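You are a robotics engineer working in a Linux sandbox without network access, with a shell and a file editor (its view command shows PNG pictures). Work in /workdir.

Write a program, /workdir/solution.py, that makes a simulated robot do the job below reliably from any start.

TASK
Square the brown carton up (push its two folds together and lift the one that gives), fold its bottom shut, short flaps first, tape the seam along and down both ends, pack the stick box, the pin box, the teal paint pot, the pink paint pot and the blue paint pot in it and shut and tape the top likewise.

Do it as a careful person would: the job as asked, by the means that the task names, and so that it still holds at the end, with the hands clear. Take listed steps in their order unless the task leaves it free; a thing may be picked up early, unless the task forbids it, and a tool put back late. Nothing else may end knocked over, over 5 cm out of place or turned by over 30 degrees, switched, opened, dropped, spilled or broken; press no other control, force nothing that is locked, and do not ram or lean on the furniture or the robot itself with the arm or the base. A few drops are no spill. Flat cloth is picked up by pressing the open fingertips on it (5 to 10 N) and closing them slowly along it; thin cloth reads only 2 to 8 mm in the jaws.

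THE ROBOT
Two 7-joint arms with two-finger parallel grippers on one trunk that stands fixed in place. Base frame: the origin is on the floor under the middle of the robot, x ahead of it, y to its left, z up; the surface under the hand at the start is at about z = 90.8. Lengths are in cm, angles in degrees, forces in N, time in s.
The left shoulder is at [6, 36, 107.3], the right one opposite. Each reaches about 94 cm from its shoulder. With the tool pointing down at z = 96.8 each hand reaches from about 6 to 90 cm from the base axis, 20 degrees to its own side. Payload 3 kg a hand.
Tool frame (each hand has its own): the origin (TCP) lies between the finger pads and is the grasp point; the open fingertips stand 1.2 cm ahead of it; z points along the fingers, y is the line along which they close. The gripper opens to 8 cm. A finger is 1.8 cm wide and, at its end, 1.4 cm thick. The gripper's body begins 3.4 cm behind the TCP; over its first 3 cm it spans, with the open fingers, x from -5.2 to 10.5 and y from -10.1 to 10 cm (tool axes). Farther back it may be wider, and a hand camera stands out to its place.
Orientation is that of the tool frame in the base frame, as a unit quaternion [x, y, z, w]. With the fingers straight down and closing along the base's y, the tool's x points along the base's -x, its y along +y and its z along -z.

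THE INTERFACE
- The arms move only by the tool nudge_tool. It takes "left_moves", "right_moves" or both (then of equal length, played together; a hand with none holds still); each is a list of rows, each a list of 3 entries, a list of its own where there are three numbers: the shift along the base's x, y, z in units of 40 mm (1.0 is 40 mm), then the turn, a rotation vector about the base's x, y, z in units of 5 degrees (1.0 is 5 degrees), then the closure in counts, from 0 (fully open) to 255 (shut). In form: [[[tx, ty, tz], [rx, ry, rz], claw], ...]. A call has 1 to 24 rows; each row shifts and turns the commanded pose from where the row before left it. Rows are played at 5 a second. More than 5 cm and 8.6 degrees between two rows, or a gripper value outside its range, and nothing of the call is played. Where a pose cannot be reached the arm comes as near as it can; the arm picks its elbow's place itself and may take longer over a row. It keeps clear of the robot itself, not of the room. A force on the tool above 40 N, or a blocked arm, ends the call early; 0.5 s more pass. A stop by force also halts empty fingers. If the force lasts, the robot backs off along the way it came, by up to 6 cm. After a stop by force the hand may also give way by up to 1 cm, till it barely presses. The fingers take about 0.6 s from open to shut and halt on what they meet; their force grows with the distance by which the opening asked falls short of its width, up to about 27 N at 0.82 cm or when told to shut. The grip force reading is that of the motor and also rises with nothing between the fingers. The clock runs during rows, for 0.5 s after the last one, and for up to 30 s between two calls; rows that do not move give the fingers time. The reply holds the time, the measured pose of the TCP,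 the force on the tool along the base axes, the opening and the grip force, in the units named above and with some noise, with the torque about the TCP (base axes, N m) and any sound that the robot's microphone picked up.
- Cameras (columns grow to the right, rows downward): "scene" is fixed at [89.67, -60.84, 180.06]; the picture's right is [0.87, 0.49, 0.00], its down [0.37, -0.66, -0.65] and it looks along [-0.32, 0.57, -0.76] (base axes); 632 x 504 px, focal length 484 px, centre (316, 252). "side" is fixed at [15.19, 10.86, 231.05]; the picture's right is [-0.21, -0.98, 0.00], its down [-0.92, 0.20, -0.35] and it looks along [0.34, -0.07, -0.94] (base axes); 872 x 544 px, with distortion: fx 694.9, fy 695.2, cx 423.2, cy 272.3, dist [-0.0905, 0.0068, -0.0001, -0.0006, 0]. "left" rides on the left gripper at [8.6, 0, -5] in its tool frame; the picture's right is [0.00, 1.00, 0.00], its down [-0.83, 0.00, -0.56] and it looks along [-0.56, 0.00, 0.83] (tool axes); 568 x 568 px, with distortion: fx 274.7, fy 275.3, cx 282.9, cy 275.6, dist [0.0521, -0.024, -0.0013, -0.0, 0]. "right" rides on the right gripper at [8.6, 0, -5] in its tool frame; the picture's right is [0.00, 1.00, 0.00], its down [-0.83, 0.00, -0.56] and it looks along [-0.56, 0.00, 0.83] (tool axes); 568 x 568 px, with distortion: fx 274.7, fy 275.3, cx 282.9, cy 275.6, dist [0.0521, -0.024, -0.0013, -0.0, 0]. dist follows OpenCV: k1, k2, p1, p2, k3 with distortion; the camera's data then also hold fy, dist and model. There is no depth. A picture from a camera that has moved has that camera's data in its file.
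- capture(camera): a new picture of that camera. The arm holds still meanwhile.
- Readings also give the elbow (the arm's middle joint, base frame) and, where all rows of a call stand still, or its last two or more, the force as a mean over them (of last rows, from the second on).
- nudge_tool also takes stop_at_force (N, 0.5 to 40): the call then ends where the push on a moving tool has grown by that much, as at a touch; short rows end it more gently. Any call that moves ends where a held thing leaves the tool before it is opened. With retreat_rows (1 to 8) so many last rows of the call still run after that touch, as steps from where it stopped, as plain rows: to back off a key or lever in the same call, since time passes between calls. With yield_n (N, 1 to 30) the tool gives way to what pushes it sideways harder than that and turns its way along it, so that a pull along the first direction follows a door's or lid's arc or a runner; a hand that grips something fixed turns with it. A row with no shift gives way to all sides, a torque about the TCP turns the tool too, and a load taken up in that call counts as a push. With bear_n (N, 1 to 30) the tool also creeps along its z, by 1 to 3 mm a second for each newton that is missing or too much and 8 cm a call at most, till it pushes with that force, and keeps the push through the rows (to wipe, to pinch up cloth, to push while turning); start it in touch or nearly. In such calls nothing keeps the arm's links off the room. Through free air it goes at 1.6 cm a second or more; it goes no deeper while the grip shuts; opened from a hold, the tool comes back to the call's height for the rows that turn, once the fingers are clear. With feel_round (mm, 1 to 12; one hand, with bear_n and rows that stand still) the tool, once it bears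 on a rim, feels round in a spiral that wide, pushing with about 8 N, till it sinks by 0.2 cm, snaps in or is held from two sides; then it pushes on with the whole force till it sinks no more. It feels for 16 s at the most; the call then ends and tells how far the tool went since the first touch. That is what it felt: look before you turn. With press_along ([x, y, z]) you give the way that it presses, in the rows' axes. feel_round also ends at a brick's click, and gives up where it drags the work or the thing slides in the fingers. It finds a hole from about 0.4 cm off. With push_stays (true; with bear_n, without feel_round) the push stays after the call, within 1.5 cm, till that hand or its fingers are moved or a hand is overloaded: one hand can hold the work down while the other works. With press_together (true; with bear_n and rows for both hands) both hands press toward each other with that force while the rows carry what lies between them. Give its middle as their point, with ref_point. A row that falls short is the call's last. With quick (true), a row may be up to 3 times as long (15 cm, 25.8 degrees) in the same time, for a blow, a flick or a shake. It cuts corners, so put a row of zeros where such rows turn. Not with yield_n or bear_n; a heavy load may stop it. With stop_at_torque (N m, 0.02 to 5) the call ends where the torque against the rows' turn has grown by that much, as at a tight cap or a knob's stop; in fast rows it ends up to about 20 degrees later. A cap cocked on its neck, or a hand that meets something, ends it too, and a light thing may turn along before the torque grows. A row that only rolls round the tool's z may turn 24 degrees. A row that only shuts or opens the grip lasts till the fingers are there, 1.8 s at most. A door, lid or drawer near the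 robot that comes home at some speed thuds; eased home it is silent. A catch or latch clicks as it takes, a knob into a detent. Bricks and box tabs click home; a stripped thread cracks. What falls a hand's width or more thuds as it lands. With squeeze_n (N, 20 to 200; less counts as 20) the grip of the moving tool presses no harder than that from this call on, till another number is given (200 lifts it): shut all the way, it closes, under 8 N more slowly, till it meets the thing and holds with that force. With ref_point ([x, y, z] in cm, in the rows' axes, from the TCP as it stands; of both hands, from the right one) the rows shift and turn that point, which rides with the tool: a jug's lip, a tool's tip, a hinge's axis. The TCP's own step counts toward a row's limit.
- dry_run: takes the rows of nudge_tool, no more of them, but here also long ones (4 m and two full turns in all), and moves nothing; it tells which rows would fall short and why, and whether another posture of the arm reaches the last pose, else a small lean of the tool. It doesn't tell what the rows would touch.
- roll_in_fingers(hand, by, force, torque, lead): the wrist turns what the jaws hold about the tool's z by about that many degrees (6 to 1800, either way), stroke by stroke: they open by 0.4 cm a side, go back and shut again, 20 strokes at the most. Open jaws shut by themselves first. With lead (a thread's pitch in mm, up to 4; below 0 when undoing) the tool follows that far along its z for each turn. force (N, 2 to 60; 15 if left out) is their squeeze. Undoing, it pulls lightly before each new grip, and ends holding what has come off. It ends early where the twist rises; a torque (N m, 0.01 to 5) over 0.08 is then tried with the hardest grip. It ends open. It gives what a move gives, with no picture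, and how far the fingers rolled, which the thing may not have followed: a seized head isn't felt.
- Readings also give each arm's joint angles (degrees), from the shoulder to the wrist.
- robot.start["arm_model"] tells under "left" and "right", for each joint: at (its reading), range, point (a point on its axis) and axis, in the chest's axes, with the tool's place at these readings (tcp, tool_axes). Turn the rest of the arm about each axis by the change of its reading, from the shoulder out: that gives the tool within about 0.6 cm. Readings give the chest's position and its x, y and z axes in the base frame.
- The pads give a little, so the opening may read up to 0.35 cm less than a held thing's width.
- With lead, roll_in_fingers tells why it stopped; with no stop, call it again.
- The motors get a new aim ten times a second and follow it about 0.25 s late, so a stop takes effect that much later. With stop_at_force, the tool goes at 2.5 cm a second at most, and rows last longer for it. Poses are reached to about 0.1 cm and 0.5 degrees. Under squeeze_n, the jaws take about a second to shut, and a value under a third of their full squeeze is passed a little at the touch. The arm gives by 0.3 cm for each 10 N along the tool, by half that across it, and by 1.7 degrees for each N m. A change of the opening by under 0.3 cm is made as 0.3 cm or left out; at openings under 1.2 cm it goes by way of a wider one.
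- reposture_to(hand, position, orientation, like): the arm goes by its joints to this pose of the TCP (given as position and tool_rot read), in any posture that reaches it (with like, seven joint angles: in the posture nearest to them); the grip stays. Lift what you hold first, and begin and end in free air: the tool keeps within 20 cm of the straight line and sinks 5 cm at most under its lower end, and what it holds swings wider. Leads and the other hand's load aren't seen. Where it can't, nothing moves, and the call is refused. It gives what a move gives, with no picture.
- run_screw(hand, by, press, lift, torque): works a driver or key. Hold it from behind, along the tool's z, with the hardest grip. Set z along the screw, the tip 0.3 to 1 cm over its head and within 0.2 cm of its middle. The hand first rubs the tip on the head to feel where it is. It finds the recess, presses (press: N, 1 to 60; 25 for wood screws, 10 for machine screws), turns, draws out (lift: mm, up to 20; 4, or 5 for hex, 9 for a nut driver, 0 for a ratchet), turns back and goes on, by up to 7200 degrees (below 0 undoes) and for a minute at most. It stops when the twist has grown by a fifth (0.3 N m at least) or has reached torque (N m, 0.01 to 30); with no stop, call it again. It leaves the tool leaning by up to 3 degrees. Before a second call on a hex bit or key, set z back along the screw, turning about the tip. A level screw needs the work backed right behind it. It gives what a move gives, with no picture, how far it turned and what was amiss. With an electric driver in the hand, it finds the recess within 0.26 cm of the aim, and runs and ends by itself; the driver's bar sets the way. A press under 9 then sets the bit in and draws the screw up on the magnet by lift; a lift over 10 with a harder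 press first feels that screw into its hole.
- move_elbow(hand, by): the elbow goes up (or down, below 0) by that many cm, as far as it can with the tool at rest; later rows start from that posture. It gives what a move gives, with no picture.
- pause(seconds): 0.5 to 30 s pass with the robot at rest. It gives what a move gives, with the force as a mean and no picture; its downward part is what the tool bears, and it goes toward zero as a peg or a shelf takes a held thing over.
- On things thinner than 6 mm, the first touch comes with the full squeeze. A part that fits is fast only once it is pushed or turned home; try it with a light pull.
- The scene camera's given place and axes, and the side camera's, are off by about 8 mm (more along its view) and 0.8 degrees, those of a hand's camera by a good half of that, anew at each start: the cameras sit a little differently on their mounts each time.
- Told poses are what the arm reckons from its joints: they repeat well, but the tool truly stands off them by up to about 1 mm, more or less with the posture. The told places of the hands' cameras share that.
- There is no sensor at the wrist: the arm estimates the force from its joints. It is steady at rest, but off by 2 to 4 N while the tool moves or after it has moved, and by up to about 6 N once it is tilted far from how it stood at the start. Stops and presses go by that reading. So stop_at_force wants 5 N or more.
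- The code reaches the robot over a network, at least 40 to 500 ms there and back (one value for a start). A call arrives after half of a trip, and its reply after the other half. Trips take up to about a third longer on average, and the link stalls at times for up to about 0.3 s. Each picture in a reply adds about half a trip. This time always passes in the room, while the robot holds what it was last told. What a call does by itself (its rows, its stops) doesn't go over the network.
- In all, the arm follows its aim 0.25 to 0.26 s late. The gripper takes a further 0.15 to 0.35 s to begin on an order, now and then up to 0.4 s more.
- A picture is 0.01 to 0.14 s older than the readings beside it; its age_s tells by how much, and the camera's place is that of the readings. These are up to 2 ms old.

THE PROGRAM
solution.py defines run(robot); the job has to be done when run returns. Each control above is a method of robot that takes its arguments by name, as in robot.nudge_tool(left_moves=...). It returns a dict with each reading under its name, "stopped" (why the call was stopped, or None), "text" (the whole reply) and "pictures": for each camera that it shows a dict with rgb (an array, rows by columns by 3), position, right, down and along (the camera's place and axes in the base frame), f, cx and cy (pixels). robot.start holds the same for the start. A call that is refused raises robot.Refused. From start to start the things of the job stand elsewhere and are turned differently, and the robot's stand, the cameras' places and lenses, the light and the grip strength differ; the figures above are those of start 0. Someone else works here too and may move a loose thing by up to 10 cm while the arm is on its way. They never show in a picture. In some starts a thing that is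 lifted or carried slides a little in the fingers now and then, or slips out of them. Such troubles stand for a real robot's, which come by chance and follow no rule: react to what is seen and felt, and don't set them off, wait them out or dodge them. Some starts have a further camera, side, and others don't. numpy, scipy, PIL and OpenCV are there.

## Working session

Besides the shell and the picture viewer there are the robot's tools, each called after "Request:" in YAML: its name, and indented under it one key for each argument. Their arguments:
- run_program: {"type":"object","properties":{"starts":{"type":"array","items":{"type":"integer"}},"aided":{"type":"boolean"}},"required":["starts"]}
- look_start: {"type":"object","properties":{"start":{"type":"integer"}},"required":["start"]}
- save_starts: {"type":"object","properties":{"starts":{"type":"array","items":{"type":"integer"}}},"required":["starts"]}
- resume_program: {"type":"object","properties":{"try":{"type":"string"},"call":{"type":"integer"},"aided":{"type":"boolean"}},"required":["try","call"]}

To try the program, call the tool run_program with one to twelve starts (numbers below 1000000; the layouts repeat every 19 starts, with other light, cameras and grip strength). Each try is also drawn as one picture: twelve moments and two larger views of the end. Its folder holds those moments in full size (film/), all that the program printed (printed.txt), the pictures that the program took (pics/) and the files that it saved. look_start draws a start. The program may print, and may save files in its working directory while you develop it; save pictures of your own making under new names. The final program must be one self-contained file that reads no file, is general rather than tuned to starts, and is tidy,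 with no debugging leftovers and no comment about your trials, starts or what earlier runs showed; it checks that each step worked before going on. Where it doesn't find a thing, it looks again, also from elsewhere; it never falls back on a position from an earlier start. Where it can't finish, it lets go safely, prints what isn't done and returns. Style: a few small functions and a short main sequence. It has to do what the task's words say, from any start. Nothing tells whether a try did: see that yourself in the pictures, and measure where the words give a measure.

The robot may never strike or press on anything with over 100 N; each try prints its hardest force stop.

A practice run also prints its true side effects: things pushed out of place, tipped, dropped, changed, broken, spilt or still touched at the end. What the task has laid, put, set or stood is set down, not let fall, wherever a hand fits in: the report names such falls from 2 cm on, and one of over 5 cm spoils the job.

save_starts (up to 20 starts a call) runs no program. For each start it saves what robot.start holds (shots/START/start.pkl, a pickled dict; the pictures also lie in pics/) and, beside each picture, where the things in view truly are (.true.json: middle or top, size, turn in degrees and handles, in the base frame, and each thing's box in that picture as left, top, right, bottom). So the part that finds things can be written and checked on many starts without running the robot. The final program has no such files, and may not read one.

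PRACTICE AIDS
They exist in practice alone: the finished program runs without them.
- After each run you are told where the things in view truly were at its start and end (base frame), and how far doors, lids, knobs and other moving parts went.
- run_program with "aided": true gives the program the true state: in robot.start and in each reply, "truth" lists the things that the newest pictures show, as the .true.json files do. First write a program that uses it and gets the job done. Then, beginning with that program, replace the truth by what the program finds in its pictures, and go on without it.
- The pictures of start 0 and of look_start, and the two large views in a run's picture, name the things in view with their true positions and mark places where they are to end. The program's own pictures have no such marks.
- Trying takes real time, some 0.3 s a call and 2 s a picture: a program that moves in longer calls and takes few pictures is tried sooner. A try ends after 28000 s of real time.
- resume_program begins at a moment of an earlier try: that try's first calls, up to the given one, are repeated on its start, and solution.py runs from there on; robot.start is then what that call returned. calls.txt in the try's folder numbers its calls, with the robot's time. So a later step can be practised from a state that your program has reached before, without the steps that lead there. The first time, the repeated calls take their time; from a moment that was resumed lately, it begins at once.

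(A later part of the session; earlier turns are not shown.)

Request:
run_program:
  starts: [29]
  aided: true

```text
start 29: the program ran to its end; ended at 185 s after 71 calls; force stops 0; side effects: none; picture: runs/054_start29/film.png
truly, at the start (base frame, cm): brown carton middle [67.0, 8.3, 90.6], turned -80.0 degrees; stick box middle [86.8, 45.0, 91.8], turned 30.0 degrees; brown carton inside top [62.6, 7.5, 99.3], turned -80.0 degrees; pin box middle [70.5, 34.5, 92.2], turned -56.0 degrees; teal paint pot middle [56.8, 49.8, 92.4], turned -87.0 degrees; pink paint pot middle [57.3, 30.1, 92.4], turned -28.0 degrees; blue paint pot middle [64.2, -32.6, 92.4], turned -161.0 degrees; brown carton back bottom flap middle [60.7, -10.0, 91.6], turned to 0.0 degrees (shut 90.0, open 0.0); brown carton back wall middle [69.9, -8.4, 91.6], turned to 178.0 degrees (shut 90.0, open 0.0); brown carton back top flap middle [79.1, -6.8, 91.6], turned to 0.0 degrees (shut 90.0, open 0.0); brown carton front bottom flap middle [57.8, 6.7, 90.6], turned to 0.0 degrees (shut 90.0, open 0.0); brown carton left bottom flap middle [57.5, 10.2, 91.3], turned to 0.0 degrees (shut 90.0, open 0.0); brown carton left wall middle [66.4, 11.8, 91.3], turned to 2.0 degrees (shut 90.0, open 0.0); brown carton front top flap middle [76.2, 9.9, 90.6], turned to 0.0 degrees (shut 90.0, open 0.0); brown carton left top flap middle [75.3, 13.3, 91.3], turned to 0.0 degrees (shut 90.0, open 0.0); blue tape gun middle [85.0, -28.1, 93.3], turned 17.0 degrees
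truly, at the end (base frame, cm): brown carton middle [60.1, 1.3, 104.1], turned -90.0 degrees; stick box middle [86.8, 45.0, 91.8], turned 30.0 degrees; brown carton inside top [68.8, 1.3, 108.5], turned -90.0 degrees; pin box middle [70.5, 34.5, 92.2], turned -56.0 degrees; teal paint pot middle [56.8, 49.8, 92.4], turned -87.0 degrees; pink paint pot middle [57.3, 30.1, 92.4], turned -28.0 degrees; blue paint pot middle [64.2, -32.6, 92.4], turned -161.0 degrees; brown carton right bottom flap middle [68.9, -7.0, 110.3], turned to 68.2 degrees (shut 90.0, open 0.0); brown carton left bottom flap middle [68.7, 9.4, 110.3], turned to 69.3 degrees (shut 90.0, open 0.0); brown carton front bottom flap middle [60.1, 1.3, 113.4], turned to 0.1 degrees (shut 90.0, open 0.0); brown carton left wall middle [68.8, 13.4, 104.1], turned to 89.2 degrees (shut 90.0, open 0.0); brown carton right wall middle [68.8, -11.0, 104.1], turned to 89.2 degrees (shut 90.0, open 0.0); brown carton back bottom flap middle [77.5, 1.1, 113.4], turned to 0.0 degrees (shut 90.0, open 0.0); brown carton back wall middle [77.5, 1.1, 104.1], turned to 90.8 degrees (shut 90.0, open 0.0); brown carton left top flap middle [68.8, 13.4, 95.1], turned to 0.0 degrees (shut 90.0, open 0.0); brown carton right top flap middle [68.8, -11.0, 95.1], turned to -0.0 degrees (shut 90.0, open 0.0)
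truly, parts that move: brown carton back bottom flap turns from 90 (shut) to 0 (open) degrees: 0 at the start, 0 to 0 on the way, 0 at the end; brown carton back wall turns from 90 (shut) to 0 (open) degrees: 178 at the start, 85.6 to 178 on the way, 90.8 at the end; brown carton back top flap turns from 90 (shut) to 0 (open) degrees: 0 at the start, 0 to 0.1 on the way, 0.1 at the end; brown carton front bottom flap turns from 90 (shut) to 0 (open) degrees: 0 at the start, 0 to 0.1 on the way, 0.1 at the end; brown carton left bottom flap turns from 90 (shut) to 0 (open) degrees: 0 at the start, -0.4 to 129.9 on the way, 69.3 at the end; brown carton left wall turns from 90 (shut) to 0 (open) degrees: 2 at the start, 2 to 94.4 on the way, 89.2 at the end; brown carton front top flap turns from 90 (shut) to 0 (open) degrees: 0 at the start, 0 to 0 on the way, 0 at the end; brown carton left top flap turns from 90 (shut) to 0 (open) degrees: 0 at the start, 0 to 0 on the way, 0 at the end
  see carton None 0.55 
felt 90.36 (90.27) at [ 66. -24.  92.] 46.3  (67.0, 8.3, 90.6, -80.0, 0) [0.0, 1.1, -1.2] [0.7, -0.1, 1.3] 8.0 0.0 
dict_values([((66.9), (8.3), 10), ((64.1), (-32.7), 13), ((56.7), (49.2), 11), ((57.3), (29.9), 0), ((70.4), (34.4), -57), ((86.6), (45.0), 30), ((76.5), (-32.8), 17)]) [47.8421156  56.66048936 90.27391869] [68.7895849   1.22850927 90.35937525]
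== saved surveyed 57.1
  see carton [66.9  8.2  9.9] 0.72 err [-0.13 -0.1 ]
pushed -26.8 73.7  (66.9, 9.5, 90.6, -80.0, 0) [-1.8, 12.0, 3.7] [1.1, -12.6, 0.7] 0.0 8.01  r[0.24, -0.83, 0.05]
20 76.7  (66.9, 9.5, 90.6, -80.0, 0) [-1.5, 12.4, 3.4] [3.5, -12.3, 2.1] 0.0 8.0  l[0.03, 0.55, 0.13] r[0.26, -0.72, 0.18]
45 80.8  (68.5, 1.2, 90.6, -90.0, 0) [0.3, 9.3, 0.2] [2.0, -5.7, 4.2] 0.0 8.0 
square 88.7  (68.6, -0.8, 90.6, -91.0, 0) [2.7, 3.3, -2.7] [0.8, -1.9, 11.6] 0.0 8.0  r[-0.01, -0.01, 0.63]
tube [68.8 -1.  -1.2 91.7] 0.64 [68.50197585 -1.16243321 90.35937525] 97.1  (68.5, -0.8, 90.6, -91.0, 0) [3.7, 3.1, -2.1] [1.5, -1.4, 10.9] 0.0 8.0  r[-0.02, 0.08, 0.62]
pinched 114.4  (68.6, -0.6, 90.6, -91.0, 0) [2.9, 2.9, -2.9] [3.1, -0.2, -1.3] 0.33 0.33 
  see standing [68.9  1.2  0.6 88.7 -1.   0.1] 0.76 true [68.8  1.2] 0.0 89.0
== saved stood 147.2
creased 165.8 lbf=130 rbf=128 (60.1, 1.3, 104.1, -90.0, 90) [1.5, 0.1, 3.1] [0.6, 2.2, 6.3] 7.99 7.99 
  see standing [68.9  1.4  0.4 89.  71.5 -1.2] 0.79 true [68.8  1.3] 0.0 89.2
== saved creased 183.7
```

```bash
cd /workdir && ls -la . dev && wc -l dev/*.py
```

```text
.:
total 104
drwxr-xr-x  9 agent agent  4096 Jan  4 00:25 .
drwxr-xr-x 22 root  root   4096 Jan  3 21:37 ..
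drwxr-xr-x  2 agent agent  4096 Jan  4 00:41 dev
drwxr-xr-x  2 agent agent  4096 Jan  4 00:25 dev_ctx4
drwxr-xr-x  2 agent agent  4096 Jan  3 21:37 pics
drwxr-xr-x 63 agent agent  4096 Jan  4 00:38 runs
drwxr-xr-x 81 agent agent  4096 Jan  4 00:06 shots
-rw-r--r--  1 agent agent 54006 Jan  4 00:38 solution.py
drwxr-xr-x  3 agent agent  4096 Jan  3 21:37 start0
drwxr-xr-x  2 agent agent  4096 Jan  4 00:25 view

dev:
total 188
drwxr-xr-x 2 agent agent  4096 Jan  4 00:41 .
drwxr-xr-x 9 agent agent  4096 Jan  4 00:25 ..
-rw-r--r-- 1 agent agent  1944 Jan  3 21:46 cam.py
-rw-r--r-- 1 agent agent 10597 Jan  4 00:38 core.py
-rw-r--r-- 1 agent agent   747 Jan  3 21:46 crop.py
-rw-r--r-- 1 agent agent 12457 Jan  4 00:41 db.pkl
-rw-r--r-- 1 agent agent  3205 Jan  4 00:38 dbg.py
-rw-r--r-- 1 agent agent  5837 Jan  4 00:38 erect.py
-rw-r--r-- 1 agent agent  2496 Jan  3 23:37 fake.py
-rw-r--r-- 1 agent agent  1148 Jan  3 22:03 kin.py
-rw-r--r-- 1 agent agent   163 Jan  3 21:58 last.sh
-rw-r--r-- 1 agent agent   440 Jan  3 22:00 lastc.py
-rw-r--r-- 1 agent agent   884 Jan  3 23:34 lay.py
-rw-r--r-- 1 agent agent  7778 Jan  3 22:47 lib0.py
-rw-r--r-- 1 agent agent   220 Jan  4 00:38 mk.sh
-rw-r--r-- 1 agent agent  1303 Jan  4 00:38 mkdb.py
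-rw-r--r-- 1 agent agent   870 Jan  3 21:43 mont.py
-rw-r--r-- 1 agent agent   148 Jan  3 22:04 off.py
-rw-r--r-- 1 agent agent  8528 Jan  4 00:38 pack.py
-rw-r--r-- 1 agent agent 18463 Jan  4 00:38 see.py
-rw-r--r-- 1 agent agent  1056 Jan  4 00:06 stands.py
-rw-r--r-- 1 agent agent  7030 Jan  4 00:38 steps.py
-rw-r--r-- 1 agent agent   346 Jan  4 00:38 t.py
-rw-r--r-- 1 agent agent   505 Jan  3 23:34 t_chain.py
-rw-r--r-- 1 agent agent   434 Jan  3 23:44 t_flip.py
-rw-r--r-- 1 agent agent  1010 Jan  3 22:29 t_long1.py
-rw-r--r-- 1 agent agent  1744 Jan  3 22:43 t_long2.py
-rw-r--r-- 1 agent agent   521 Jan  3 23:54 t_pack.py
-rw-r--r-- 1 agent agent   727 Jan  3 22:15 t_pinch.py
-rw-r--r-- 1 agent agent  1780 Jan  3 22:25 t_short.py
-rw-r--r-- 1 agent agent  1295 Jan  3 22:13 t_square.py
-rw-r--r-- 1 agent agent  1507 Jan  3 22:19 t_stand.py
-rw-r--r-- 1 agent agent  1002 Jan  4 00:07 vis.py
   33 dev/cam.py
  259 dev/core.py
   15 dev/crop.py
   45 dev/dbg.py
  120 dev/erect.py
   42 dev/fake.py
   18 dev/kin.py
    8 dev/lastc.py
   15 dev/lay.py
  151 dev/lib0.py
   21 dev/mkdb.py
   18 dev/mont.py
    3 dev/off.py
  180 dev/pack.py
  347 dev/see.py
   13 dev/stands.py
  153 dev/steps.py
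    6 dev/t.py
   11 dev/t_chain.py
   11 dev/t_flip.py
   19 dev/t_long1.py
   28 dev/t_long2.py
   10 dev/t_pack.py
   13 dev/t_pinch.py
   28 dev/t_short.py
   26 dev/t_square.py
   25 dev/t_stand.py
   13 dev/vis.py
 1631 total
```

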